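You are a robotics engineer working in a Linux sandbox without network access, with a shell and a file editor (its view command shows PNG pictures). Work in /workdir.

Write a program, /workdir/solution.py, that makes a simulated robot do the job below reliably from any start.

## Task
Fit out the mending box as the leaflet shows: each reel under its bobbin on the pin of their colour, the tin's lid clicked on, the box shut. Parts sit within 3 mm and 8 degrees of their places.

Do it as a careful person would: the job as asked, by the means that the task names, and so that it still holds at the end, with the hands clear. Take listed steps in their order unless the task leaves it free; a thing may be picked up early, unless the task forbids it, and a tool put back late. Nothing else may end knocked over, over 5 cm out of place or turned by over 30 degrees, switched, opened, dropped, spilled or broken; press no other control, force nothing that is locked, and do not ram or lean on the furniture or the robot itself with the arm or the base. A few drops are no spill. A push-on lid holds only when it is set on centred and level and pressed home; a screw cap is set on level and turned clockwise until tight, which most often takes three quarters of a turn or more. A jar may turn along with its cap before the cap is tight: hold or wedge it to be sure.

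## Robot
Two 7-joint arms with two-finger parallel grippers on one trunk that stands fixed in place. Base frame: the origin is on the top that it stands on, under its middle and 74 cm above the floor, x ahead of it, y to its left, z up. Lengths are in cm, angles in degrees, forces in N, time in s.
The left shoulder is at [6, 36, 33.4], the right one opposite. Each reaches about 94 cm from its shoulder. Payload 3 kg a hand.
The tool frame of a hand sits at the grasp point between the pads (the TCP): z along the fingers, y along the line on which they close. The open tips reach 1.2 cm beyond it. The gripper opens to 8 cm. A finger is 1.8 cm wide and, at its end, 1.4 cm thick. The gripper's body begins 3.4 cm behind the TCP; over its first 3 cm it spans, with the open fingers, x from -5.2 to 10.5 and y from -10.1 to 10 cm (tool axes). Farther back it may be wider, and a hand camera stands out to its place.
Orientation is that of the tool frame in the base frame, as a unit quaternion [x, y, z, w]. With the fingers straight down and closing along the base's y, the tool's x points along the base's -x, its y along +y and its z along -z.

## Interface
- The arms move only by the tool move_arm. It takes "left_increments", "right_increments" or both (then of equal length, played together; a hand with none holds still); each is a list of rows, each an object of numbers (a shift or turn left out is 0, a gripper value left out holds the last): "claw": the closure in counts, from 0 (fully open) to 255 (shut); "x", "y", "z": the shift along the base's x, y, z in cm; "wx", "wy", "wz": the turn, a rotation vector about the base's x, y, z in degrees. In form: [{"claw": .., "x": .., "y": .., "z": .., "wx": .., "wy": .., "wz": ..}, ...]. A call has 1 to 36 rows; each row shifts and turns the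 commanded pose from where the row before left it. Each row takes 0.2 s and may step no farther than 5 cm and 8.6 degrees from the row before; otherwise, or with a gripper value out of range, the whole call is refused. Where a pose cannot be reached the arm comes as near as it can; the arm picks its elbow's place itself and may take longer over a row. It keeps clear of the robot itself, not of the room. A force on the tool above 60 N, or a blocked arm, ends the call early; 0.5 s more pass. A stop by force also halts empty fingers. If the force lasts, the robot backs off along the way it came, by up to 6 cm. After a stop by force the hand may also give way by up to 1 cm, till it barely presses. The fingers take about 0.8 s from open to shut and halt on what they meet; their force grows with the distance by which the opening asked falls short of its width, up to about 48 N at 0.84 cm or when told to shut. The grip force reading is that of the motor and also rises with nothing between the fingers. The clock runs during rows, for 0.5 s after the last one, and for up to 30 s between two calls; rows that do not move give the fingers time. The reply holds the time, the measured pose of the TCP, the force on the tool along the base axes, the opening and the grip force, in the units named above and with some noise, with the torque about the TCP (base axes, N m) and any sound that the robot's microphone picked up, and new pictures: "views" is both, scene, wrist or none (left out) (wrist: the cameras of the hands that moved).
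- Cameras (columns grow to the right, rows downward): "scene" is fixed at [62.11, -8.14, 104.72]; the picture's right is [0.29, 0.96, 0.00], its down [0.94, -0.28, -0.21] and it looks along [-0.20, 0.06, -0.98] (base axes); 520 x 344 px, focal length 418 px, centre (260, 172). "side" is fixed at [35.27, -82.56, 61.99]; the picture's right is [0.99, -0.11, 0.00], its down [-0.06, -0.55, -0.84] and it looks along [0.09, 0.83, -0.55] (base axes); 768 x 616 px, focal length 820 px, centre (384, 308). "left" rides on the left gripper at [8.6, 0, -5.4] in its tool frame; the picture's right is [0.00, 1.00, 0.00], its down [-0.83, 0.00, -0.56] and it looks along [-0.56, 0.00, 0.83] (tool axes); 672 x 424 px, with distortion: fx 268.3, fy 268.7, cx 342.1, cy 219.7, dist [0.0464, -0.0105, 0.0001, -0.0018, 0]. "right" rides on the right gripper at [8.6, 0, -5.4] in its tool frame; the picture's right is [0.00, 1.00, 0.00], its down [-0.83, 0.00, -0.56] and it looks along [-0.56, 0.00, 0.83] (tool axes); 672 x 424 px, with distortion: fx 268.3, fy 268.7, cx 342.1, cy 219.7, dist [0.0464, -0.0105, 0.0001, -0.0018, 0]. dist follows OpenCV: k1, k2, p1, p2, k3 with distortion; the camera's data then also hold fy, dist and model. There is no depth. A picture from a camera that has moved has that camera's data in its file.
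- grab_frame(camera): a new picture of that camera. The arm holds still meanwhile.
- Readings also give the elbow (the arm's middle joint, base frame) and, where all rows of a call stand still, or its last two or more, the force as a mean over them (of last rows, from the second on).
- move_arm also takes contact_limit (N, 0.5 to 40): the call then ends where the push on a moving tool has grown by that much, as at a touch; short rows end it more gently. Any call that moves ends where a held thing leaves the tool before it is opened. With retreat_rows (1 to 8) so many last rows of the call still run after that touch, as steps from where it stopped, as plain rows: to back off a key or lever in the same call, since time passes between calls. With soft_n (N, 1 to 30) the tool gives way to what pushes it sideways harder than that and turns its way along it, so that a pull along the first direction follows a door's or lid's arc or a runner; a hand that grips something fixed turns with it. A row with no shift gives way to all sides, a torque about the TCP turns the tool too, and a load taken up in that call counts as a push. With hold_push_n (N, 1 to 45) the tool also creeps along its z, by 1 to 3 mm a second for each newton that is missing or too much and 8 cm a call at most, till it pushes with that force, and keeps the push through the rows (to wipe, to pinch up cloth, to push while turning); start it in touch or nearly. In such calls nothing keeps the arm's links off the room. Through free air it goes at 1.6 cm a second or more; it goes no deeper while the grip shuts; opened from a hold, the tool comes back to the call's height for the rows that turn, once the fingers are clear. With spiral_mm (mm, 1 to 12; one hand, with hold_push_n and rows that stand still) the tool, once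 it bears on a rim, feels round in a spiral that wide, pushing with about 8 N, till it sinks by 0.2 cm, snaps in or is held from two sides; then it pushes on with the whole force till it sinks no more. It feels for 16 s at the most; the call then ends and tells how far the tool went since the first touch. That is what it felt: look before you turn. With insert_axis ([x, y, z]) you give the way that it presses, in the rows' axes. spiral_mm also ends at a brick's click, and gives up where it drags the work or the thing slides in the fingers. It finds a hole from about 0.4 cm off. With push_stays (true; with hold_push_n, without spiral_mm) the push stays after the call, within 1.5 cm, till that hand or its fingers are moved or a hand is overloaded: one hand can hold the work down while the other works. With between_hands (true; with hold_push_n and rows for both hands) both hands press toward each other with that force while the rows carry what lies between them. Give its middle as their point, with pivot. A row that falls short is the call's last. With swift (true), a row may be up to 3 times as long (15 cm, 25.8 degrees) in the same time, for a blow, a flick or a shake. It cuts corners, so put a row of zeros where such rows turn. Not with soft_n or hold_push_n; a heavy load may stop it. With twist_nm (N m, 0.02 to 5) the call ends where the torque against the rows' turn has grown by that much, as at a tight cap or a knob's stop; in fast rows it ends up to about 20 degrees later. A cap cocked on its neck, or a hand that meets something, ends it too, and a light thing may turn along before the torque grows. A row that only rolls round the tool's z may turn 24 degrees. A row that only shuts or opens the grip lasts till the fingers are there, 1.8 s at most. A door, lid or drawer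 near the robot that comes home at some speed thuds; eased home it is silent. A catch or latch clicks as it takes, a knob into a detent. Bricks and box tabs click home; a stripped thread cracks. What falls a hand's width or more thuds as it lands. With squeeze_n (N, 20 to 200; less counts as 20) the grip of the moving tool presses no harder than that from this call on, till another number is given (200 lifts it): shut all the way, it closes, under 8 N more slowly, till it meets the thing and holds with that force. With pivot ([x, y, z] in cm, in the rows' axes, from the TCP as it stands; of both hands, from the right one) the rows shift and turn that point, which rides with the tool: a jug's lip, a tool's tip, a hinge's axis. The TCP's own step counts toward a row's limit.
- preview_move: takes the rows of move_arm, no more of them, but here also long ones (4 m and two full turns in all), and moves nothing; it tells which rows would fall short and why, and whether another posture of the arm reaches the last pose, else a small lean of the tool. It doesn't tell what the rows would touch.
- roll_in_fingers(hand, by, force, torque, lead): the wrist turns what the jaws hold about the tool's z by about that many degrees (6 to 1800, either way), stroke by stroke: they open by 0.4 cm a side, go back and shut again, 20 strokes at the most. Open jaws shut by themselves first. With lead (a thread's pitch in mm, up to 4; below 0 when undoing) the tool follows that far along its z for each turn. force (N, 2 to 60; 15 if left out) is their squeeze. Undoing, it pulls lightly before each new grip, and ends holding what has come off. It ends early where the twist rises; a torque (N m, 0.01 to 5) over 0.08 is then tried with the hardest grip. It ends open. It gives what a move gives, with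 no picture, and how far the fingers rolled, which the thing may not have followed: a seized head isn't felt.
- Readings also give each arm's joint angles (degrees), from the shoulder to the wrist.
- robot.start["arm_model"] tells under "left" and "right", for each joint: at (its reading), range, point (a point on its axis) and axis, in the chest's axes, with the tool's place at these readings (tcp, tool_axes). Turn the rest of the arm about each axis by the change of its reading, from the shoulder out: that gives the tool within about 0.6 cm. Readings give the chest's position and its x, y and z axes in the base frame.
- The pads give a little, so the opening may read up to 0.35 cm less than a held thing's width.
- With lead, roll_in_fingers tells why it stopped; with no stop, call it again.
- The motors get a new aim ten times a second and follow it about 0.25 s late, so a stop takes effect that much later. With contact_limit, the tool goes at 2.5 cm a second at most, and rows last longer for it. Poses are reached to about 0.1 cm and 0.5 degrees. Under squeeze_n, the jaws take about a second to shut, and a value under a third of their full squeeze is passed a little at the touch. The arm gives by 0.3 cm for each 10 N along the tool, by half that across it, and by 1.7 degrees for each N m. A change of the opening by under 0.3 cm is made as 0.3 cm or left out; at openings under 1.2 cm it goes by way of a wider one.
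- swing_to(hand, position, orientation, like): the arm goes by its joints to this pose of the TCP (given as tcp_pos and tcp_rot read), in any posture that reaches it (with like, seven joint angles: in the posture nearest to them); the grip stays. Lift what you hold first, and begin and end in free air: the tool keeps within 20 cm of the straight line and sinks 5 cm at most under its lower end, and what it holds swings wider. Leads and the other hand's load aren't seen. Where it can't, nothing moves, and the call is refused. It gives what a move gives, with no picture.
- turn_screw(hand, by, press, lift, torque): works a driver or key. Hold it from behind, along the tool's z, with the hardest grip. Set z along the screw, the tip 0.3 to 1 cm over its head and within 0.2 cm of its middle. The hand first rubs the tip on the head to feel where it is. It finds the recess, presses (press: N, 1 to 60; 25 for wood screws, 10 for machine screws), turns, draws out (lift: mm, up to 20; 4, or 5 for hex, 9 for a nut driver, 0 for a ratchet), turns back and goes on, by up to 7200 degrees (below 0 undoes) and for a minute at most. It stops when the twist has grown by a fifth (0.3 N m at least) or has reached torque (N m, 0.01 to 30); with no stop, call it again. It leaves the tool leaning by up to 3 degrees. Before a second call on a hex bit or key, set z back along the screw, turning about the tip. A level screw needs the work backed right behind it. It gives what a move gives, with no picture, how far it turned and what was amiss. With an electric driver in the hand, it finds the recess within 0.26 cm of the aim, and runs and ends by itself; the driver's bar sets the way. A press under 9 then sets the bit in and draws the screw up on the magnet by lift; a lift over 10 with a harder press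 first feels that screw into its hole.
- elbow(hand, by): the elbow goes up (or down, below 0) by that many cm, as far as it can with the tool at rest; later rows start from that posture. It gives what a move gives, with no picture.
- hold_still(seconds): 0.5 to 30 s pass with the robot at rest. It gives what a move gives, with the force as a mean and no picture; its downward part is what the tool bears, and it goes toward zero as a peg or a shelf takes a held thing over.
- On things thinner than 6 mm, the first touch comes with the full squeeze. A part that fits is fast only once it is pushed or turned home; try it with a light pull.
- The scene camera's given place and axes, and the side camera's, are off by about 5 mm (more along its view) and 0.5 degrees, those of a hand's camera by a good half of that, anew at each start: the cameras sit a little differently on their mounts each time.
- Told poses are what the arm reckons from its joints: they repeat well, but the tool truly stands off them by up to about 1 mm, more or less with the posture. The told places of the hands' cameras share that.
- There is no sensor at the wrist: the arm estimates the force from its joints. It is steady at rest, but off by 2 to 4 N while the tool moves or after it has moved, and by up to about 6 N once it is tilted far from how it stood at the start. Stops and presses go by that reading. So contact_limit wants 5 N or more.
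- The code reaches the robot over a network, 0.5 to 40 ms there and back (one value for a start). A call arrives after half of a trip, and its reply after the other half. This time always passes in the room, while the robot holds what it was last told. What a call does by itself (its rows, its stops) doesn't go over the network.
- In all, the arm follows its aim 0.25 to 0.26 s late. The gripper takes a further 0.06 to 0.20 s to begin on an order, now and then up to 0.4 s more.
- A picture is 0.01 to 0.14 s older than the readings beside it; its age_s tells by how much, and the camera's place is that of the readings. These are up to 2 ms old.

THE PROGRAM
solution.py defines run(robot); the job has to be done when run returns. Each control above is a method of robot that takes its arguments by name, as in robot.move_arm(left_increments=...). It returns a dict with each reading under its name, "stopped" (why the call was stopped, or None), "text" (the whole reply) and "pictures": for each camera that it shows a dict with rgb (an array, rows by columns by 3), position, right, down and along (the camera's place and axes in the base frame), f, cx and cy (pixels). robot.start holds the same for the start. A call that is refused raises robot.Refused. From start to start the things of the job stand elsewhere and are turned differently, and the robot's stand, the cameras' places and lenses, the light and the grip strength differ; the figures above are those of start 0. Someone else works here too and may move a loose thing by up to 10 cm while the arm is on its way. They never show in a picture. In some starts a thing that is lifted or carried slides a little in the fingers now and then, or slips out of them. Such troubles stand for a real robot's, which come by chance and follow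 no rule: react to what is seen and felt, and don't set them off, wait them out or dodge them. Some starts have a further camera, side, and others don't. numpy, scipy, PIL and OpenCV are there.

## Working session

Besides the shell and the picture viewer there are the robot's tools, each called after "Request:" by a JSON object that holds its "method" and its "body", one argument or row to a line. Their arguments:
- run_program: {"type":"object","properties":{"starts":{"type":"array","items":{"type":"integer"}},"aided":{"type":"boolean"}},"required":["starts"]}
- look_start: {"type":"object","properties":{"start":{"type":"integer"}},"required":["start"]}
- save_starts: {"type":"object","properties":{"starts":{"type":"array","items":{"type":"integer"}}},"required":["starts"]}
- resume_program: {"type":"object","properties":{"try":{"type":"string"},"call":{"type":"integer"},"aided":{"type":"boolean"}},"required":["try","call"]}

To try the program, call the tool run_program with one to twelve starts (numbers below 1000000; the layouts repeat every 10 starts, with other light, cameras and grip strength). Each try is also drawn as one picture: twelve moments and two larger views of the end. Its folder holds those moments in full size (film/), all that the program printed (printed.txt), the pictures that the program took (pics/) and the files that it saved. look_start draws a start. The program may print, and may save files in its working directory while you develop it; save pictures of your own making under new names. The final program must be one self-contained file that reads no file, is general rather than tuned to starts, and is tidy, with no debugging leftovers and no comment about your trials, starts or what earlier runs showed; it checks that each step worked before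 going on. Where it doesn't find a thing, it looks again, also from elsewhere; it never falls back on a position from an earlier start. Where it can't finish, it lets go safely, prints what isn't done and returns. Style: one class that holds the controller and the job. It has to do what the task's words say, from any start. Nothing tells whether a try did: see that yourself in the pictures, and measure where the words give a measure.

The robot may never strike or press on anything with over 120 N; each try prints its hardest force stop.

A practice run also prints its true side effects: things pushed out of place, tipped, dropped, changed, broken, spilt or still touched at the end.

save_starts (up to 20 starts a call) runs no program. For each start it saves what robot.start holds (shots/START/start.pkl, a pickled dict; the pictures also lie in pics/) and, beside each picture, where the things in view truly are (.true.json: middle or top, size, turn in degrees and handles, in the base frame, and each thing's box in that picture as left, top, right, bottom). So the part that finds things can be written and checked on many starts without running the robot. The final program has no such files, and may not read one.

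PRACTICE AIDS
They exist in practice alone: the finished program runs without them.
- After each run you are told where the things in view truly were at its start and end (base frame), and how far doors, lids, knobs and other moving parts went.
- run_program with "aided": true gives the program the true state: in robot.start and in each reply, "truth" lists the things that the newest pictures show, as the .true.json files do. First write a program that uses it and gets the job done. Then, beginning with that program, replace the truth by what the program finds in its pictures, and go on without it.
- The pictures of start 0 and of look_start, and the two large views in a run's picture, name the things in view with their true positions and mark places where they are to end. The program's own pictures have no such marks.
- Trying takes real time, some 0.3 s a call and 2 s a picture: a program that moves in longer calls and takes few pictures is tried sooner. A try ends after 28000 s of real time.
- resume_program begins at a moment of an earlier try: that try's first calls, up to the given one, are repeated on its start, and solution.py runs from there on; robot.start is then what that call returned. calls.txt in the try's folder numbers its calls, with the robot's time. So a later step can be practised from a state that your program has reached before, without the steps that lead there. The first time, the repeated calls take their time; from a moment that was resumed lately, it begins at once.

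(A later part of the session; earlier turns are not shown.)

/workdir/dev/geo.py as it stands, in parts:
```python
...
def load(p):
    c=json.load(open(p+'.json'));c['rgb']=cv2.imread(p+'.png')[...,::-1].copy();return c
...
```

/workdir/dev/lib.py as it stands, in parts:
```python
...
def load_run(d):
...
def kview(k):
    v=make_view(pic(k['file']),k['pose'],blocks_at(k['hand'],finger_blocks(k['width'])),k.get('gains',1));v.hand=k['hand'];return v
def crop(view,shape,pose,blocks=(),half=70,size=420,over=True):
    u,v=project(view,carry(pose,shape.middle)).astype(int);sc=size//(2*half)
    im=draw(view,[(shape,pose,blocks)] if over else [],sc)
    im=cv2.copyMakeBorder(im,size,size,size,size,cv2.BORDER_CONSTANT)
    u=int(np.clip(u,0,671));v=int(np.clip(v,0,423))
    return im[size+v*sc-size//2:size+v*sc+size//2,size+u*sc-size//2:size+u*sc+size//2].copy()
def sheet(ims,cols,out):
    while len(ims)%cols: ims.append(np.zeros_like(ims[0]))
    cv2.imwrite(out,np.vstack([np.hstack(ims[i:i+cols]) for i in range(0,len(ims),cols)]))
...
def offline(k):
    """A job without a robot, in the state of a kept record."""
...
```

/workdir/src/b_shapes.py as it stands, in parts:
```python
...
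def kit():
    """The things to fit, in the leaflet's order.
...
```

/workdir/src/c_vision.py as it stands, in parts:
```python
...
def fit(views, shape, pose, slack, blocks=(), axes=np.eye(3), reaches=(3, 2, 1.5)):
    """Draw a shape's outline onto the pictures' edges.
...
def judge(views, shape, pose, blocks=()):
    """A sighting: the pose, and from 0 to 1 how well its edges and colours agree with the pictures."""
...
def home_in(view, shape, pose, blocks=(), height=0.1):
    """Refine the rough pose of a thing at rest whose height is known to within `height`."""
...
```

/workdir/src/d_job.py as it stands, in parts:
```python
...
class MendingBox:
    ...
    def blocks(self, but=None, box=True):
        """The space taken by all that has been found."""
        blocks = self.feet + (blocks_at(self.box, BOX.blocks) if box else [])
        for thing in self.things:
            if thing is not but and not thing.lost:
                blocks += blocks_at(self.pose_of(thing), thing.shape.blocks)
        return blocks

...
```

```bash
cd /workdir && awk '/== thimble/{f=1} /== wax/{f=0} f' runs/019_start52/log.txt | cut -c1-220 | grep -v "^ *call\|settle" | head -120
```

```text
[v104] == thimble 421.10
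[v104]   grasp worth 4.76 drawback 0.00 open 3.25 tilt 0.00 in hand 0.00 [0.   0.   1.85]
[v105]   locate e0.52 c1.00 [ 0.08 -0.04 -0.  ] yaw 0.0 axis [0. 0.] still 0.57
[v106]   low 85 e0.34 c0.80 [0.18 0.08 0.22] yaw -4.9 axis [0.3 0.2]
[v106]   gripped 1.80 23.50 [-0.08  0.   -1.83]
[v107]   in hand e0.27 c0.42 [-0.08  0.   -1.83] yaw 130.0 axis [-0.  0.] | e0.32 c0.47 [-0.04  0.01 -1.84] yaw 130.0 axis [-0.1  0. ]
[v107]   place yaw -178.52 2.84
[v108]   in hand e0.27 c0.30 [-0.04  0.01 -1.84] yaw 130.0 axis [-0.1  0. ]
[v108]   track box 526 e0.64 c0.79 [ 0.01 -0.04  0.01] yaw 0.0 axis [0. 0.]
[v109]   in hand e0.40 c0.25 [-0.04  0.01 -1.84] yaw 130.0 axis [-0.1  0. ]
[v109]   NOTE 441.60 {'stopped in row 8 (left hand)': 'the force on the tool changed by as much'} [1.0, 0.6, 0.9]
[v109]   inserted [-0.1   0.04  0.35] [1.0, 0.6, 0.9] 1.80
[v110]   in hand e0.26 c0.70 [-0.04  0.   -1.84] yaw 130.0 axis [-0.1  0. ]
[v110]   place yaw -178.52 2.90
[v111]   in hand e0.17 c0.34 [-0.04  0.   -1.84] yaw 130.0 axis [-0.1  0. ]
[v111]   track box 533 e0.65 c0.76 [-0.05  0.02 -0.02] yaw 0.1 axis [0. 0.]
[v112]   in hand e0.23 c0.25 [-0.04  0.   -1.84] yaw 130.0 axis [-0.1  0. ]
[v112]   NOTE 452.20 {'stopped in row 6 (left hand)': 'the force on the tool changed by as much'} [1.2, 1.0, 0.5]
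[v112]   inserted [-0.06  0.03  0.51] [1.2, 1.0, 0.5] 1.80
[v113]   in hand e0.22 c0.73 [-0.04  0.   -1.84] yaw 130.0 axis [-0.1  0. ] | SLID e0.41 c0.66 [-0.26 -0.   -1.75] yaw 130.0 axis [8.  0.1]
[v113]   place yaw -158.61 0.92
[v114]   in hand e0.30 c0.41 [-0.26 -0.   -1.75] yaw 130.0 axis [8.  0.1]
[v114]   track box 482 e0.63 c0.62 [-0.05  0.03 -0.  ] yaw 0.2 axis [0. 0.]
[v115]   in hand e0.37 c0.52 [-0.26 -0.01 -1.75] yaw 130.0 axis [8.  0.1]
[v115]   NOTE 460.70 {'stopped in row 4 (left hand)': 'the force on the tool changed by as much'} [1.9, -0.1, -0.2]
[v115]   inserted [0.2  0.04 1.41] [1.9, -0.1, -0.2] 1.80
[v116]   in hand e0.12 c0.52 [-0.26 -0.01 -1.75] yaw 130.0 axis [8.  0.1]
[v116]   place yaw -158.80 0.91
[v117]   in hand e0.07 c0.11 [-0.26 -0.01 -1.75] yaw 130.0 axis [8.  0.1]
[v117]   track box 481 e0.62 c0.62 [-0.   -0.02  0.01] yaw -0.1 axis [0. 0.]
[v118]   in hand e0.10 c0.39 [-0.26 -0.01 -1.75] yaw 130.0 axis [8.  0.1] | SLID e0.40 c0.44 [-0.42 -0.01 -1.61] yaw 130.0 axis [14.8  0. ]
[v118]   NOTE 470.40 {'stopped in row 8 (left hand)': 'the force on the tool changed by as much'} [0.9, -0.5, 0.6]
[v118]   inserted [-0.03  0.04  0.32] [0.9, -0.5, 0.6] 1.80
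[v119]   in hand e0.34 c0.79 [-0.42 -0.02 -1.61] yaw 130.0 axis [14.8  0. ]
[v119]   place yaw 156.35 -9.13
[v120]   in hand e0.31 c0.09 [-0.42 -0.01 -1.61] yaw 130.0 axis [14.8  0. ]
[v120]   track box 444 e0.61 c0.56 [-0.04 -0.05  0.  ] yaw 0.2 axis [0. 0.]
[v120]   NOTE 477.30 {'stopped in row 9 (left hand)': 'the force on the tool changed by as much'} [1.9, 0.7, -0.1]
[v120]   place yaw 156.19 -9.10
[v121]   in hand e0.33 c0.10 [-0.41 -0.01 -1.61] yaw 130.0 axis [14.8  0. ]
[v121]   track box 445 e0.61 c0.69 [-0.03 -0.01  0.  ] yaw -0.0 axis [0. 0.]
[v122]   in hand e0.40 c0.71 [-0.41 -0.01 -1.61] yaw 130.0 axis [14.9  0. ]
[v122]   NOTE 484.60 {'stopped in row 9 (left hand)': 'the force on the tool changed by as much'} [1.4, 1.0, 0.1]
[v122]   inserted [-0.1   0.04  0.29] [1.4, 1.0, 0.1] 1.80
[v123]   in hand e0.35 c0.69 [-0.41 -0.01 -1.61] yaw 130.0 axis [14.9  0. ]
[v123] TROUBLE it did not go into its place
[v123] == thimble 486.50
[v124]   in hand e0.29 c0.04 [-0.41 -0.01 -1.61] yaw 130.0 axis [14.9  0. ]
[v124]   set down [ 12.   -14.     1.66] hand tilt 15.00 thing tilt 0.15 6.92
[v124]   NOTE 498.50 {'stopped in row 6 (left hand)': 'the force on the tool changed by as much'} [0.7, 0.4, 0.9]
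[v124]   inserted [ 0.06 -0.02  0.26] [0.7, 0.4, 0.9] 1.80
[v128]   track box 3444 e0.59 c0.82 [-0.16  0.19 -0.02] yaw 0.1 axis [0. 0.]
[v132]   there? tape measure 563 e0.80 c1.00 [ 0.   -0.04  0.04] yaw 1.0 axis [0. 0.]
[v132]   seek thimble 0.49 e0.49 c1.00 [ 11.86 -14.18   0.07] yaw 0.5 axis [0. 0.] tilt 0.00
[v132]   grasp worth 4.80 drawback 0.00 open 3.25 tilt 0.00 in hand 0.00 [0.   0.   1.85]
[v133]   locate e0.51 c1.00 [ 0.02  0.02 -0.01] yaw -0.0 axis [0. 0.] still 0.51
[v134]   low 84 e0.42 c0.64 [ 0.01 -0.    0.02] yaw -0.0 axis [0. 0.]
[v134]   gripped 1.80 21.60 [-0.01  0.   -1.86]
[v135]   in hand e0.31 c0.45 [-0.    0.   -1.85] yaw 120.0 axis [0.2 0. ] | e0.40 c0.50 [ 0.04  0.   -1.86] yaw 120.0 axis [0.2 0. ]
[v135]   place yaw -178.87 2.82
[v136]   in hand e0.32 c0.22 [ 0.04 -0.   -1.86] yaw 120.0 axis [0.2 0. ]
[v136]   track box 531 e0.64 c0.74 [ 0.02 -0.01  0.02] yaw 0.1 axis [0. 0.]
[v137]   in hand e0.42 c0.21 [ 0.04 -0.   -1.86] yaw 120.0 axis [0.2 0. ]
[v137]   NOTE 555.80 {'stopped in row 8 (left hand)': 'the force on the tool changed by as much'} [1.3, 0.4, 0.5]
[v137]   inserted [ 0.04 -0.02 -0.04] [1.3, 0.4, 0.5] 1.80
[v138]   in hand e0.43 c0.63 [ 0.04 -0.   -1.86] yaw 120.0 axis [0.2 0. ]
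[v139]   track box 519 e0.63 c0.79 [-0.01  0.04  0.02] yaw 0.0 axis [0. 0.]
[v139]   result 86 e0.57 c0.67 [0.01 0.02 0.04] yaw -0.0 axis [ 0.  -0.1]
```

```bash
cd /workdir && sed -n 30,52p runs/019_start54/log.txt | cut -c1-220; grep -n -B3 -A3 "86\.2" runs/019_start54/calls.txt | cut -c1-400; grep -l "passed its limit" runs/*/log.txt; grep -h -A1 "passed its limit" runs/01[5-9]*/log.txt | cut -c1-200
```

```text
[v9]   locate e0.78 c1.00 [0.05 0.04 0.02] yaw 0.1 axis [0. 0.] still 0.75
[v10]   low 62 e0.88 c1.00 [ 0.01 -0.01 -0.02] yaw -0.0 axis [0. 0.]
[v10]     settle [0.14 0.03 0.02] [ 0.25 -0.1  -0.03]
[v10]     settle [-0.01 -0.07  0.04] [ 0.    0.   -0.06]
[v10]   gripped 0.35 30.90 [ 0.01  0.   -2.64]
[v11]   in hand e0.75 c1.00 [ 0.01  0.01 -2.64] yaw 179.9 axis [0. 0.]
[v11]   place yaw -179.93 4.68
[v12]   in hand e0.59 c1.00 [ 0.01  0.01 -2.64] yaw 179.9 axis [0. 0.]
[v12]   track box 793 e0.64 c0.95 [-0.01 -0.04  0.01] yaw 0.0 axis [0. 0.]
[v12]     settle [-0.02 -0.04 -0.01] [-0.2   0.27 -0.08]
[v12]     settle [-0.   -0.03 -0.04] [-0.07 -0.03  0.17]
[v13]   track box 670 e0.64 c0.87 [0.04 0.02 0.  ] yaw 0.0 axis [0. 0.]
[v13]   level [-0.1   0.1   2.78] [ 0.34 -0.23  0.23]
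[v13]     settle [-0.    0.1   0.03] [ 0.34 -0.23  0.23]
[v13]     settle [ 0.01 -0.02  0.02] [-0.03  0.26 -0.35]
[v13]     settle [0.04 0.   0.01] [-0.15 -0.06  0.01]
[v13]   NOTE 86.20 {'stopped in row 13 (left hand)': 'the force on the tool passed its limit a'} [-1.6, -0.3, 2.6]
[v13]   inserted [0.03 0.01 0.  ] [-1.6, -0.3, 2.6] 0.35
[v14]   track box 761 e0.66 c0.82 [ 0.03 -0.04  0.01] yaw 0.1 axis [0. 0.]
[v14]   result 96 e0.86 c1.00 [ 0.   -0.04  0.05] yaw -0.0 axis [-0.2  0. ]
[v14] == first short divider 89.30
[v14]   grasp worth 4.67 drawback 0.00 open 1.80 tilt 0.00 in hand 0.00 [ 1.7 -0.   2.6]
[v15]   locate e0.79 c1.00 [0.05 0.07 0.01] yaw 0.1 axis [0. 0.] still 0.82
36-36 81.3 s grab_frame
37-37 82.2 s move_arm
38-38 83.0 s move_arm
39:39 86.2 s move_arm
40-40 87.8 s move_arm
41-41 89.3 s move_arm
42-42 89.4 s grab_frame
--
250-250 381.6 s move_arm
251-251 381.7 s grab_frame
252-252 382.8 s preview_move
253:253 386.2 s move_arm
254:254 386.2 s grab_frame
255-255 389.3 s move_arm
256-256 389.3 s grab_frame
257-257 391.1 s move_arm
runs/011_start1/log.txt
runs/011_start5/log.txt
runs/016_start43/log.txt
runs/019_start54/log.txt
[v24]   NOTE 168.50 {'stopped in row 1 (left hand)': 'the force on the tool passed its limit a'} [-0.9, -0.4, 1.4]
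[v24] TROUBLE the arm was stopped: stopped in row 1 (left hand): the force on the tool passed its limit at 60 N (the readings are from after the stop); the commanded pose is now the measured one
[v24] == first short divider 168.50
--
[v13]   NOTE 86.20 {'stopped in row 13 (left hand)': 'the force on the tool passed its limit a'} [-1.6, -0.3, 2.6]
[v13]   inserted [0.03 0.01 0.  ] [-1.6, -0.3, 2.6] 0.35
```

View /workdir/runs/019_start54/film.png

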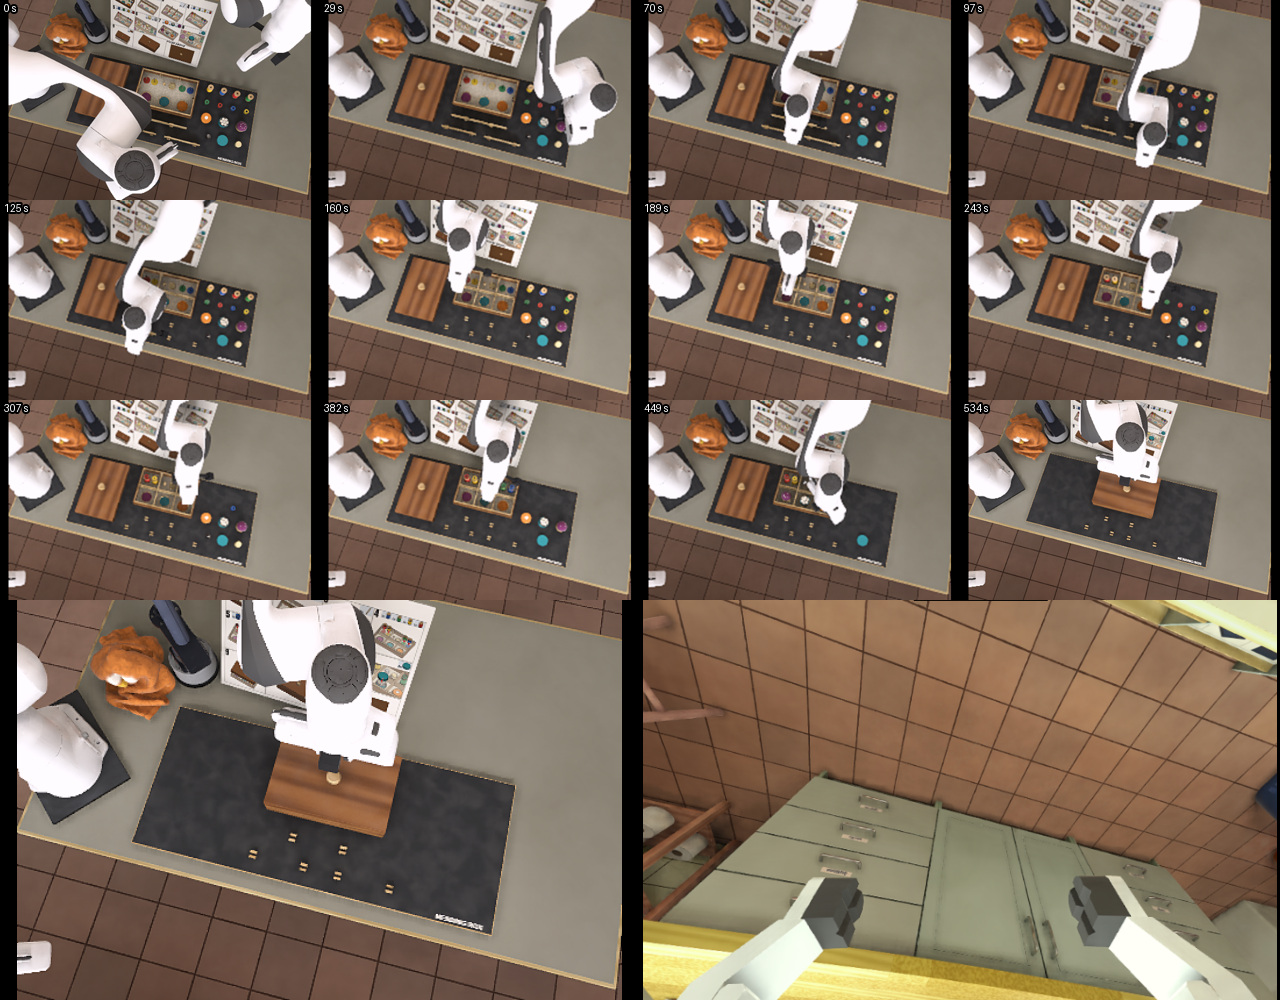

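```bash
cd /workdir && cat dev/v1.py; cat dev/lib.py | head -80; python3 dev/v1.py runs/019_start52 105 106 107 134 && grep -h -A4 "== thimble" runs/01[6-9]*/log.txt | grep " low " | awk '{print $3,$4,$5,$6,$7,$8,$9}' | sort -k2 | head -40
```

```text
exec(open('/workdir/dev/lib.py').read())
# v1.py rundir ids... : whole views with held thing's outline
K=load_run(sys.argv[1]);T={t.name:t for t in kit()};ims=[]
for i in map(int,sys.argv[2:]):
    k=K[i];v=kview(k);n=K[min(i+1,len(K)-1)]
    items=[(T[k['held']].shape,k['hand']@n['in_hand'])] if k['held'] else []
    im=draw(v,items,1);cv2.putText(im,str(i),(5,20),0,.7,(0,255,255),2);ims.append(im)
sheet(ims,2,'/workdir/dev/a.png')
import json,time,glob,pickle,sys
exec(''.join(open('/workdir/src/'+f).read() for f in sorted(__import__('os').listdir('/workdir/src')) if f.endswith('.py')))
np.set_printoptions(precision=2,suppress=True,linewidth=170)
def pic(p):
    c=json.load(open(p+'.json'));c['rgb']=cv2.imread(p+'.png')[...,::-1].copy();return c
def draw(view,items,sc=2):
    im=cv2.resize(view.image[...,::-1].clip(0,255).astype(np.uint8),None,fx=sc,fy=sc,interpolation=cv2.INTER_CUBIC)
    for it in items:
        sh,pose=it[:2];rows=outline(view,sh,pose,it[2] if len(it)>2 else ())
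        for u,v in (project(view,carry(pose,rows[:,:3]))+.5)*sc-.5: cv2.circle(im,(int(u*16),int(v*16)),14,(255,0,255),-1,cv2.LINE_AA,4)
    return im
def true_box(s):
    L=[t for f in glob.glob(f'/workdir/shots/{s%10}/pics/*.true.json') for t in json.load(open(f))['things'] if t['name']=='long divider'][0]
    return frame(*L['centre'][:2],L['foot_top_z'][0]+.52,L['yaw'])@frame(0,13)

def load_run(d):
    K=pickle.load(open(d+'/kept.pkl','rb'))
    fs=sorted(glob.glob(d+'/pics/*_left.png'))
    fs=fs[len(fs)-len(K):]
    for k,f in zip(K,fs): k['file']=f[:-4]
    if 'gains' not in K[0] and len(K)>5:
        L=[]
        for k in K[:5]:
            v=kview(k);v.pose=k['hand']@K[5]['mount'];floor = grid(span(10, 0.25), span(1, 0.5), [0]);pose=K[5]['box']
            L+=list(pixel_values(v.image, project(v, carry(pose, floor[in_sight(v, BOX, pose, floor, [])]))))
        for k in K: k['gains']=LINING/np.median(L,axis=0)
    return K
def kview(k):
    v=make_view(pic(k['file']),k['pose'],blocks_at(k['hand'],finger_blocks(k['width'])),k.get('gains',1));v.hand=k['hand'];return v
def crop(view,shape,pose,blocks=(),half=70,size=420,over=True):
    u,v=project(view,carry(pose,shape.middle)).astype(int);sc=size//(2*half)
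    im=draw(view,[(shape,pose,blocks)] if over else [],sc)
    im=cv2.copyMakeBorder(im,size,size,size,size,cv2.BORDER_CONSTANT)
    u=int(np.clip(u,0,671));v=int(np.clip(v,0,423))
    return im[size+v*sc-size//2:size+v*sc+size//2,size+u*sc-size//2:size+u*sc+size//2].copy()
def sheet(ims,cols,out):
    while len(ims)%cols: ims.append(np.zeros_like(ims[0]))
    cv2.imwrite(out,np.vstack([np.hstack(ims[i:i+cols]) for i in range(0,len(ims),cols)]))
TRUE={'pincushion':'pincushion','tape measure':'round tape measure','wax cake':'thread wax cake','button tin':'button tin','thimble':'thimble'}
for c in PINS: TRUE[c+' reel']=c+' cotton reel';TRUE[c+' bobbin']=c+' wound bobbin'
def dropped(pattern):
    out=[]
    for d in sorted(glob.glob(pattern)):
        K=load_run(d);names=[]
        for k in K:
            if k.get('dropped') and k['dropped'] not in names: names.append(k['dropped'])
        for n in names:
            ks=[k for k in K if k.get('dropped')==n];tr=None
            for k in ks:
                T=k['truth'];T=T['things'] if isinstance(T,dict) else T
                tr=next((t for t in T or [] if t['name']==TRUE.get(n)),tr)
            out.append((d,n,ks,tr))
    return out

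def log(*parts):
    out, parts = [], list(parts)
    while parts:
        p = parts.pop(0)
        if isinstance(p, list) and p and isinstance(p[0], Record):
            ref = parts.pop(0) if parts and getattr(parts[0], "shape", None) == (4, 4) else np.eye(4)
            for s in p:
                d = inverse(ref) @ s.pose
                out.append(f"e{s.edges:.2f} c{s.colours:.2f} n{s.seen} {d[:3, 3]} yaw {yaw_of(d):.0f}")
        else: out.append(f"{p:.2f}" if isinstance(p, float) else str(p))
    LOGGED.append(' '.join(out))
LOGGED=[]
def offline(k):
    """A job without a robot, in the state of a kept record."""
    j=MendingBox.__new__(MendingBox);j.things=kit();j.box=k['box'];j.mount=k['mount'];j.hand=j.aim=k['hand'];j.held=None;j.feet=k.get('feet',[])
    st=pickle.load(open('/workdir/shots/0/start.pkl','rb'));j.robot=Record(start=st);j.reply=dict(left_gripper_width=k['width'])
    j.shoulders={s:np.array(st['arm_model'][s]['point'][0][:2]) for s in ('left','right')}
    j.lay_out_room(k['mat']@frame(z=-BOX_FOOT));j.T={t.name:t for t in j.things}
    for t in j.things: t.pose=k['poses'][t.name];t.lost=t.name in k['lost'];t.done=t.name in k['done']
    return j

LAYOUT={"box's lid":(-27,-5,90),'long divider':(0,-13,0),'first short divider':(11.2,-18.5,0),'second short divider':(-7.2,-18.5,0),"tin's lid":(27.5,-14,0),'tape measure':(19,-6.5,0),'pincushion':(34,-6.5,0),'button tin':(26.5,-6.5,0),'red reel':(29.4,6.5,0),'yellow reel':(18,6.5,0),'green reel':(35.1,6.5,0),'blue reel':(23.7,6.5,0),'wax cake':(34,-14,0),'thimble':(21.5,-14,0),'red bobbin':(23.7,.5,0),'yellow bobbin':(35.1,.5,0),'green bobbin':(18,.5,0),'blue bobbin':(29.4,.5,0)}
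def surveys():
    """start -> (records of the four survey views, records before)"""
    f='/workdir/dev/surveys.pkl';out=pickle.load(open(f,'rb')) if __import__('os').path.exists(f) else {}
    for d in sorted(glob.glob('/workdir/runs/*_start*'),reverse=True):
85 e0.34 c0.80 [0.18 0.08 0.22] yaw
84 e0.38 c0.78 [-0.01 -0.07 0.03] yaw
84 e0.39 c0.84 [0.01 0.03 0.03] yaw
84 e0.41 c0.78 [ 0.01 -0.01 0.01]
84 e0.41 c1.00 [ 0.03 -0.02 0.05]
83 e0.43 c0.63 [-0.01 0.01 0.05] yaw
84 e0.44 c0.66 [ 0.01 -0.01 -0.02]
83 e0.45 c0.46 [-0.02 -0.01 0.04] yaw
84 e0.45 c0.71 [-0.05 -0.02 -0.02] yaw
83 e0.45 c0.71 [0.02 0.01 0.02] yaw
84 e0.46 c0.58 [0.03 0.04 0.07] yaw
84 e0.46 c1.00 [0.02 0.04 0.06] yaw
84 e0.47 c0.79 [0.02 0.03 0.02] yaw
84 e0.47 c0.83 [-0. -0.02 0.06] yaw
84 e0.47 c0.95 [0.06 0.01 0.02] yaw
84 e0.48 c0.90 [0.03 0.06 0.01] yaw
84 e0.48 c0.95 [0.01 0.01 0.01] yaw
84 e0.49 c0.79 [-0.02 0.01 0.03] yaw
83 e0.49 c0.79 [0.04 0.03 0.05] yaw
84 e0.50 c0.70 [ 0.04 -0.01 0.02]
83 e0.51 c0.79 [-0.01 -0.03 0.02] yaw
83 e0.54 c0.95 [0. 0.02 0.01] yaw
```

```bash
cd /workdir && cat src/c_vision.py | sed -n 1,330p
```

```text
# ------------------------------------------------------------------ vision

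def camera_pose(picture):
    left, _, right = np.linalg.svd(np.array([picture[k] for k in ("right", "down", "along")], float).T)
    pose = frame(*picture["position"])
    pose[:3, :3] = left @ right
    return pose


def make_view(picture, pose, blocks=(), gains=1):
    """A picture with its camera, its colour names, its edge directions and what stands before it."""
    image = np.asarray(picture["rgb"], np.float32)
    smooth = cv2.GaussianBlur(image, (0, 0), 0.7)
    hue, saturation, value = cv2.split(cv2.cvtColor(np.float32(gains * smooth / 255), cv2.COLOR_RGB2HSV))
    names = np.zeros(hue.shape, np.int32)
    ground = cv2.medianBlur(np.uint8(255 * value.clip(0, 1)), 101) / 255
    for name, (h0, h1, s0, s1, darkest) in COLOURS.items():
        lit = abs(value - ground) > 0.04 + 0.2 * ground if darkest is None else value >= darkest
        names += BIT[name] * (((hue - h0) % 360 <= h1 - h0) & (saturation >= s0) & (saturation <= s1) & lit)
    gx, gy = cv2.Scharr(smooth, -1, 1, 0) / 32, cv2.Scharr(smooth, -1, 0, 1) / 32
    xx, xy, yy = (gx * gx).sum(2), (gx * gy).sum(2), (gy * gy).sum(2)
    grain = max(9.0, 6 * float(np.percentile(xx + yy, 30)))
    level = cv2.dilate(xx + yy, np.ones((3, 3), np.uint8)) + grain
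    return Record(image=image, names=names, lines={0: np.dstack([xx - yy, 2 * xy]) / level[..., None]},
                  grain=np.sqrt(grain), pose=pose, blocks=list(blocks), depth=np.full((1, 1), np.inf),
                  focal=np.array([picture["f"], picture.get("fy", picture["f"])], float),
                  centre=np.array([picture["cx"], picture["cy"]], float),
                  dist=np.array(picture.get("dist", np.zeros(5)), float))


def project(view, points, pose=None):
    pose = view.pose if pose is None else pose
    local = (points - pose[:3, 3]) @ pose[:3, :3]
    depth = np.maximum(local[..., 2], 0.05)
    x, y = np.clip(local[..., 0] / depth, -3, 3), np.clip(local[..., 1] / depth, -3, 3)
    k1, k2, p1, p2, k3 = view.dist
    r2 = np.minimum(x * x + y * y, 4)
    gain = 1 + r2 * (k1 + r2 * (k2 + r2 * k3))
    bent = [x * gain + 2 * p1 * x * y + p2 * (r2 + 2 * x * x), y * gain + p1 * (r2 + 2 * y * y) + 2 * p2 * x * y]
    return np.stack(bent, -1) * view.focal + view.centre


def rays(view, pixels):
    lens = np.array([[view.focal[0], 0, view.centre[0]], [0, view.focal[1], view.centre[1]], [0, 0, 1]])
    flat = cv2.undistortPoints(np.array(pixels, float).reshape(-1, 1, 2), lens, view.dist)[:, 0]
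    return unit(np.c_[flat, np.ones(len(flat))]) @ view.pose[:3, :3].T


def on_level(view, pixels, z):
    """Where the pixels' rays meet the level z."""
    ways = rays(view, pixels)
    return view.pose[:3, 3] + ways * (z - view.pose[2, 3]) / np.minimum(ways[:, 2:], -1e-3)


def with_depth(view, blocks):
    """The view with, for every third pixel, the distance to the first of the blocks."""
    rows, columns = (np.arange(0, size, 3) for size in view.names.shape)
    eye = view.pose[:3, 3]
    depth = 100 * free_way(eye, eye + 100 * rays(view, grid(rows, columns)[:, ::-1]), view.blocks + blocks, 0)
    return changed(view, depth=depth.reshape(len(rows), -1))


def in_picture(view, pixels, rim=4):
    rows, columns = view.names.shape
    return np.all((pixels > rim) & (pixels < [columns - 1 - rim, rows - 1 - rim]), axis=-1)


def pixel_values(image, pixels):
    whole = np.rint(pixels).astype(int)
    return image[whole[..., 1].clip(0, image.shape[0] - 1), whole[..., 0].clip(0, image.shape[1] - 1)]


def in_sight(view, shape, pose, points, blocks):
    """Which of a shape's own points are in the picture with nothing before them."""
    eye, world = view.pose[:3, 3], carry(pose, points)
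    free = (free_way(carry(inverse(pose), eye), points, shape.blocks, -0.09),
            free_way(eye, world, view.blocks, -0.1), free_way(eye, world, blocks, 0.03))
    return in_picture(view, project(view, world)) & (np.min(free, axis=0) == 1)


def outline(view, shape, pose, blocks=()):
    """The edge rows of a shape that the view shows."""
    rows = shape.edges
    sight = unit(carry(inverse(pose), view.pose[:3, 3]) - rows[:, :3])
    one, other = (sight * rows[:, 6:9]).sum(1) > 0, (sight * rows[:, 9:12]).sum(1) > 0
    rows = rows[np.where(rows[:, 12] > 0, one | other, one ^ other) & (abs((sight * rows[:, 3:6]).sum(1)) < 0.97)]
    return rows[in_sight(view, shape, pose, rows[:, :3], blocks)]


def dim_edges_of(view, known):
    """The view with the edges of the known things, given as shapes and poses, counting for less."""
    weights = np.ones(view.names.shape, np.float32)
    for shape, pose in known:
        rows = outline(view, shape, pose)
        ends = project(view, carry(pose, rows[:, None, :3] + [[-0.3], [0.3]] * rows[:, None, 3:6]))
        cv2.polylines(weights, list(np.int32(ends.round())), False, 0.45, 4)
    return changed(view, lines={0: view.lines[0] * weights[..., None]})


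def carry_all(poses, points):
    return points @ poses[:, :3, :3].transpose(0, 2, 1) + poses[:, None, :3, 3]


def edge_pixels(view, rows, poses):
    """The pixels of edge rows under each of the poses, and the edges' directions there."""
    pixels = project(view, carry_all(poses, rows[:, :3]))
    return pixels, unit(project(view, carry_all(poses, rows[:, :3] + 0.01 * rows[:, 3:6])) - pixels)


def agreement(view, pixels, way, blur):
    """From -1 to 1, how clearly the picture has an edge along `way` at each pixel."""
    if blur not in view.lines:
        view.lines[blur] = cv2.GaussianBlur(view.lines[0], (0, 0), blur)
    lines = pixel_values(view.lines[blur], pixels) * in_picture(view, pixels, 1)[..., None]
    return lines[..., 0] * (way[..., 1] ** 2 - way[..., 0] ** 2) - lines[..., 1] * 2 * way[..., 0] * way[..., 1]


def edge_scores(view, rows, poses, blur=0):
    """For each pose, how well the rows lie on the picture's edges; all directions count alike."""
    if len(rows) == 0:
        return np.zeros(len(poses))
    parallel = (abs(rows[:, 3:6] @ rows[:, 3:6].T) > 0.9).sum(1)
    return np.average(agreement(view, *edge_pixels(view, rows, poses), blur), axis=1, weights=1 / (parallel + 10))


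def colour_scores(views, patches, poses):
    """For each pose, the share of the patches in sight that show their colour."""
    points = carry_all(poses, patches[:, :3])
    normals = patches[:, 3:6] @ poses[:, :3, :3].transpose(0, 2, 1)
    right = seen = turned_to = 0
    for view in views:
        pixels, sight = project(view, points), view.pose[:3, 3] - points
        distance = np.linalg.norm(sight, axis=2)
        facing = np.clip((sight * normals).sum(2) / distance - 0.05, 0, 0.4)
        weight = facing * in_picture(view, pixels, 0) * (distance < pixel_values(view.depth, pixels / 3))
        right += (weight * (pixel_values(view.names, pixels) & patches[:, 6].astype(int) > 0)).sum(1)
        seen, turned_to = seen + weight.sum(1), turned_to + facing.sum(1)
    return right / np.maximum(seen, 0.6 / np.sqrt(len(views)) * turned_to + 1e-6)


def trace(view, rows, pose, reach):
    """For each edge row the picture's edge within `reach` pixels: model points, pixels and normals."""
    if len(rows) == 0:
        return Record(points=np.zeros((0, 3)), pixels=np.zeros((0, 2)), normals=np.zeros((0, 2)))
    pixels, way = (part[0] for part in edge_pixels(view, rows, pose[None]))
    normals = way[:, ::-1] * [-1, 1]
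    steps = span(reach + 1, 0.25)
    profile = 0
    for aside in (-1, 0, 1):
        at = np.float32((pixels + aside * way)[:, None] + steps[:, None] * normals[:, None])
        profile += cv2.remap(view.image, at[..., 0], at[..., 1], cv2.INTER_CUBIC, borderMode=cv2.BORDER_REPLICATE) / 3
    slope, steps = np.linalg.norm(profile[:, 6:] - profile[:, :-6], axis=2), steps[4:-4]
    before, here, after = slope[:, :-2], slope[:, 1:-1], slope[:, 2:]
    merit = np.sqrt(here) * np.exp(-(steps / reach) ** 2) * (here >= before) * (here > after) * (here > 2 * view.grain)
    best = np.arange(len(rows)), merit.argmax(1)
    offset = steps[best[1]] + 0.125 * (before - after)[best] / np.minimum((before - 2 * here + after)[best], -1e-6)
    found = merit[best] > 0
    return Record(points=rows[found, :3], pixels=(pixels + offset[:, None] * normals)[found], normals=normals[found])


def misses(view, traced, pose, camera=None):
    return ((project(view, carry(pose, traced.points), camera) - traced.pixels) * traced.normals).sum(1)


def fit(views, shape, pose, slack, blocks=(), axes=np.eye(3), reaches=(3, 2, 1.5)):
    """Draw a shape's outline onto the pictures' edges.

    `slack` tells how far the pose is expected to shift along, and turn about, the given axes.
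    """
    basis = np.kron(np.eye(2), axes) * slack
    basis = basis[:, np.asarray(slack) > 0]
    change = np.zeros(basis.shape[1])

    def posed(values):
        return nudged(pose, basis @ values, shape.middle)

    def errors(values, traces):
        trial = posed(values)
        return np.concatenate([misses(view, traced, trial) for view, traced in zip(views, traces)])

    for reach in reaches:
        now = posed(change)
        traces = [trace(view, outline(view, shape, now, blocks), now, reach) for view in views]
        for _ in range(3):
            error = errors(change, traces)
            slopes = np.array([errors(change + d, traces) - error for d in 1e-3 * np.eye(len(change))]) / 1e-3
            weighted = slopes / (1 + (4 * error / reach) ** 2)
            change = change - np.linalg.solve(weighted @ slopes.T + np.eye(len(change)), weighted @ error + change)
    return posed(change)


def judge(views, shape, pose, blocks=()):
    """A sighting: the pose, and from 0 to 1 how well its edges and colours agree with the pictures."""
    marks, weights, seen = [], [], 0
    for view in views:
        rows = outline(view, shape, pose, blocks)
        patches = shape.patches[in_sight(view, shape, pose, shape.patches[:, :3], blocks)]
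        marks.append([edge_scores(view, rows, pose[None])[0], colour_scores([view], patches, pose[None])[0]])
        weights.append((len(rows) / np.linalg.norm(view.pose[:3, 3] - pose[:3, 3])) ** 2 + 1e-9)
        seen += len(rows)
    edges, colours = np.average(marks, axis=0, weights=weights) * [min(1, seen / 20), 1]
    return Record(pose=pose, edges=edges, colours=colours, score=max(edges, 0) * colours, seen=seen)


def clearest(*sightings):
    return max(sightings, key=lambda sighting: sighting.edges)


def best_of(views, shape, pose, poses, blur, blocks=()):
    """Of some poses near a given one, the one that fits the edges best."""
    scores = 0
    for view in views:
        rows = outline(view, shape, pose, blocks)
        scores += len(rows) * edge_scores(view, rows[::1 + len(rows) // 150], poses, blur)
    return poses[scores.argmax()]


def home_in(view, shape, pose, blocks=(), height=0.1):
    """Refine the rough pose of a thing at rest whose height is known to within `height`."""
    middle = carry(pose, shape.middle)
    sight = middle - view.pose[:3, 3]
    pixel = np.linalg.norm(sight) / view.focal[0]
    turns = bool(shape.symmetry) or abs(pose[2, 2]) < 0.99
    degree = np.degrees(1 / shape.half.max())
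    stages = [(max(0.6, 3 * pixel), 2 * pixel, 2), (2 * pixel, 0.7 * pixel, 0.7)]
    if shape.half[1] > 5:
        stages.insert(0, (2.5, 4 * pixel, 3))
    for reach, step, blur in stages:
        yaws = span(reach * degree, step * degree) if turns else [0]
        steps = grid(span(reach, step), span(reach, step), [0], [0], [0], yaws)
        pose = best_of([view], shape, pose, nudged_all(pose, steps, shape.middle), blur, blocks)
        if height > 0.15:
            steps = np.outer(span(height, 0.1), np.r_[sight / sight[2], 0, 0, 0])
            pose = best_of([view], shape, pose, nudged_all(pose, steps, shape.middle), blur, blocks)
    return judge([view], shape, fit([view], shape, pose, (1, 1, height / 3, 0, 0, 10 * turns), blocks), blocks)


def search(view, shape, rests, near, radius, blocks=(), height=0.1, count=4):
    """Sightings of a shape within `radius` of `near`, best first.

    `rests` are the poses, on the vertical through the origin, in which it may lie.
    """
    pixels = np.argwhere(view.names[::2, ::2] & shape.key)[:, ::-1] * 2
    if len(pixels) == 0:
        return []
    poses, scores, seeds = [], [], {}
    for rest in rests:
        anchor = carry(rest, shape.anchor)
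        level = round(anchor[2], 1)
        if level not in seeds:
            seeds[level] = seed_places(on_level(view, pixels, level)[:, :2], near[:2], radius + np.hypot(*anchor[:2]),
                                       0 if shape.symmetry else shape.half[0])
        trials = np.tile(rest, (len(seeds[level]), 1, 1))
        trials[:, :2, 3] += seeds[level] - anchor[:2]
        if len(trials):
            trials = trials[colour_scores([view], shape.patches[::5], trials) > 0.4]
        if len(trials):
            edges, spills = rim_scores(view, shape, trials)
            poses.append(trials)
            scores.append(colour_scores([view], shape.patches, trials) + 1.5 * edges - 0.3 * spills)
    if not poses:
        return []
    poses, scores = np.vstack(poses), np.concatenate(scores)
    middles = carry_all(poses, shape.middle[None])[:, 0]
    leaders, sightings = np.argsort(-scores)[:3000], []
    poses, middles, scores = poses[leaders], middles[leaders], scores[leaders] - overlaps(shape, poses[leaders], blocks)
    while len(sightings) < count and scores.max() > 0.2:
        best = scores.argmax()
        sightings.append(home_in(view, shape, poses[best], blocks, height))
        scores[np.linalg.norm(middles - middles[best], axis=1) < 1.0] = 0
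    return sorted(sightings, key=lambda sighting: -sighting.score)


def identify(views, shape, rests, near, radius, blocks):
    """The sightings from each view, checked against all the views and clear of the blocks, best first."""
    sightings = []
    for view in views:
        for sighting in search(view, shape, rests, near, radius, blocks, count=6):
            if sighting.score > 0.2:
                pose = fit(views, shape, sighting.pose, (1, 1, 0.03, 0, 0, 5 * bool(shape.symmetry)), blocks)
                gaps = distance_to(carry(pose, shape.edges[:, :3]), blocks)
                if gaps.min() > -0.25 and np.median(gaps) > 0.15:
                    sightings.append(judge(views, shape, pose, blocks))
    return sorted(sightings, key=lambda sighting: -sighting.score)


def scatter(shape, poses, spread, dice):
    """The poses, each shifted and turned at random so that the shape's rim moves by about `spread`."""
    levers = np.sqrt((shape.half ** 2).sum() - shape.half ** 2)
    steps = dice.normal(0, spread, (len(poses), 6)) * dice.random((len(poses), 1))
    turns = np.degrees(steps[:, 3:] / levers) * [1, 1, bool(shape.symmetry)]
    return nudged_all(poses, np.c_[steps[:, :3], (poses[:, :3, :3] @ turns[..., None])[..., 0]], shape.middle)


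def polish(views, shape, pose, blocks, spread=0.4):
    """Refine, in all six ways, a pose that may be off by about `spread`."""
    dice = np.random.default_rng(0)
    blocks = [block for block in blocks if distance_to(pose[:3, 3], [block]) < shape.half.max() + 7]
    for reach in np.geomspace(spread, 0.12, int(3 + 7 * spread)):
        poses = scatter(shape, np.tile(pose, (250, 1, 1)), reach, dice)
        pose = best_of(views, shape, pose, poses, min(round(0.5 + 4 * reach, 1), 4), blocks)
    if shape.symmetry:
        pose = best_of(views, shape, pose, pose @ [frame(x) for x in span(2, 0.05)], 0.7, blocks)
    return judge(views, shape, fit(views, shape, pose, (0.3, 0.3, 0.3, 8, 8, 8), blocks), blocks)


def overlaps(shape, poses, blocks):
    """For each pose, how deep the shape lies in the blocks."""
    points = shape.edges[::1 + len(shape.edges) // 16, :3]
    core = shape.half.min() - distance_to(carry_all(poses, shape.middle[None]), blocks)
    return np.c_[-distance_to(carry_all(poses, points), blocks), core - 0.5].max(1).clip(0)


def drops(shape, poses, blocks, count):
    """For each pose, how far one side of the shape is from anything that it could rest on."""
    points = carry_all(poses, shape.edges[::1 + len(shape.edges) // count, :3])
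    sides = (points - carry_all(poses, shape.middle[None])) @ radials(6).T > -0.6
    return np.where(sides, distance_to(points, blocks)[..., None], 9).min(1).max(1).clip(0, 3)


def colour_seeds(views, shape, near, turns):
    """Poses in the given turns, drawn at random where the views show a patch of the shape's key colour."""
    dice = np.random.default_rng(0)
    places, votes = near + grid(span(20, 0.5), span(20, 0.5), np.arange(0, 6 + shape.height, 0.5)), 0
    for view in views:
        pixels, key = project(view, places), np.float32(view.names & shape.key > 0)
        clear = np.linalg.norm(places - view.pose[:3, 3], axis=1) < pixel_values(view.depth, pixels / 3)
        patchy = key * (2.2 - cv2.blur(key, (int(45 * shape.half[0]),) * 2)) - 0.6
        votes += pixel_values(patchy, pixels) * clear * in_picture(view, pixels)
    odds = (votes - 1).clip(0, 2) ** 2 + 1e-9
```

```bash
cd /workdir && cat > dev/t21.py <<'EOF'
exec(open('/workdir/dev/lib.py').read())
K=load_run('runs/019_start52');T={t.name:t for t in kit()};sh=T['thimble'].shape
ims=[]
for a,b in ((105,106),(133,134)):
    hi,lo=kview(K[a]),kview(K[b]);j=offline(K[b]);t=j.T['thimble'];bl=j.blocks(but=t)
    p=fit([hi,lo],sh,t.pose,(.3,.3,.05,0,0,0),bl);s=judge([lo],sh,p,bl)
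    print(s.edges,s.colours,(p-t.pose)[:3,3],(t.pose-j.mat)[2,3])
    ims+=[crop(hi,sh,p,bl,35,420),crop(lo,sh,p,bl,70,420),crop(lo,sh,p,bl,70,420,False)]
sheet(ims,3,'/workdir/dev/a.png')
EOF
python3 dev/t21.py
```

```text
0.1522449187073093 0.6953967359020283 [0.07 0.03 0.01] 0.010397288525584969
0.42263631813722463 0.6425612548001728 [0.01 0.   0.02] 0.05937199056526232
```

View /workdir/dev/a.png

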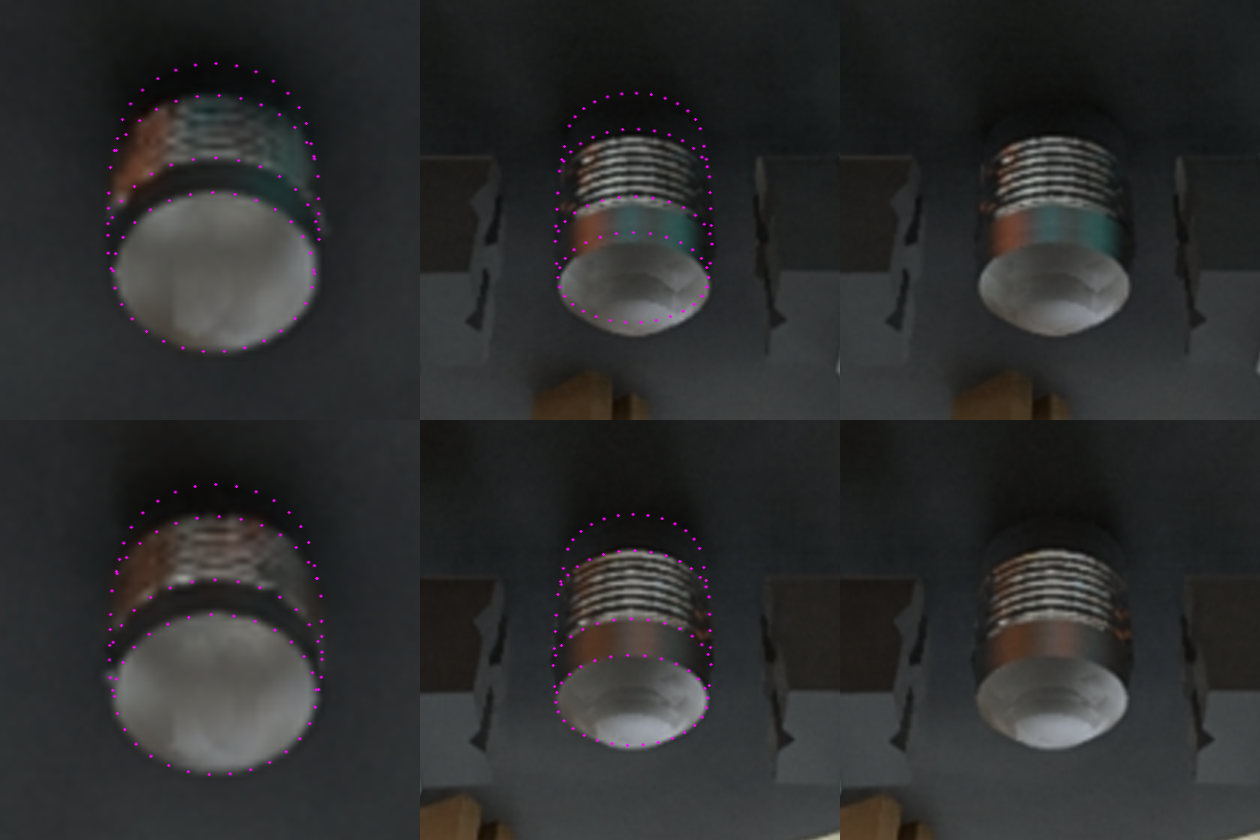

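```bash
cd /workdir && cat > dev/t21.py <<'EOF'
exec(open('/workdir/dev/lib.py').read())
K=load_run('runs/019_start52');T={t.name:t for t in kit()};sh=T['thimble'].shape
j=offline(K[106]);t=j.T['thimble'];bl=j.blocks(but=t)
for i in (105,106,107):
    v=kview(K[i]);s=home_in(v,sh,t.pose,bl);print(i,s.edges,s.colours,(s.pose-t.pose)[:3,3],json.load(open(K[i]['file']+'.json')).get('age_s'),(K[i]['hand']-t.pose)[:3,3])
EOF
python3 dev/t21.py; grep -n -A8 "== thimble 421" runs/019_start52/log.txt | cut -c1-200; sed -n '/42[0-9]\.[0-9] s/p;/43[0-9]\.[0-9] s/p' runs/019_start52/calls.txt
```

```text
105 0.5183241388681312 1.0 [ 0.09  0.02 -0.  ] 0.126 [-0.04  0.02  7.43]
106 0.4120116021291408 0.794836731732915 [ 0.07 -0.1   0.03] 0.131 [-0.01  0.06  1.92]
107 0.3439885362291047 0.43044919854494135 [ 0.04 -0.06  0.01] 0.12 [0.07 0.14 2.05]
253:[v104] == thimble 421.10
254-[v104]   grasp worth 4.76 drawback 0.00 open 3.25 tilt 0.00 in hand 0.00 [0.   0.   1.85]
255-[v105]   locate e0.52 c1.00 [ 0.08 -0.04 -0.  ] yaw 0.0 axis [0. 0.] still 0.57
256-[v106]   low 85 e0.34 c0.80 [0.18 0.08 0.22] yaw -4.9 axis [0.3 0.2]
257-[v106]     settle [ 0.13 -0.08 -0.15] [0.16 0.28 5.13]
258-[v106]     settle [ 0.08 -0.02 -0.02] [-0.09  0.03 -0.39]
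259-[v106]   gripped 1.80 23.50 [-0.08  0.   -1.83]
260-[v107]   in hand e0.27 c0.42 [-0.08  0.   -1.83] yaw 130.0 axis [-0.  0.] | e0.32 c0.47 [-0.04  0.01 -1.84] yaw 130.0 axis [-0.1  0. ]
261-[v107]   place yaw -178.52 2.84
271 420.0 s move_arm
272 421.1 s move_arm
273 421.1 s grab_frame
274 422.9 s preview_move
275 425.4 s move_arm
276 425.4 s grab_frame
277 428.6 s move_arm
278 428.6 s grab_frame
279 429.5 s move_arm
280 431.6 s move_arm
281 431.6 s grab_frame
282 432.6 s move_arm
283 436.8 s move_arm
284 436.8 s grab_frame
285 439.3 s move_arm
286 439.3 s grab_frame
```

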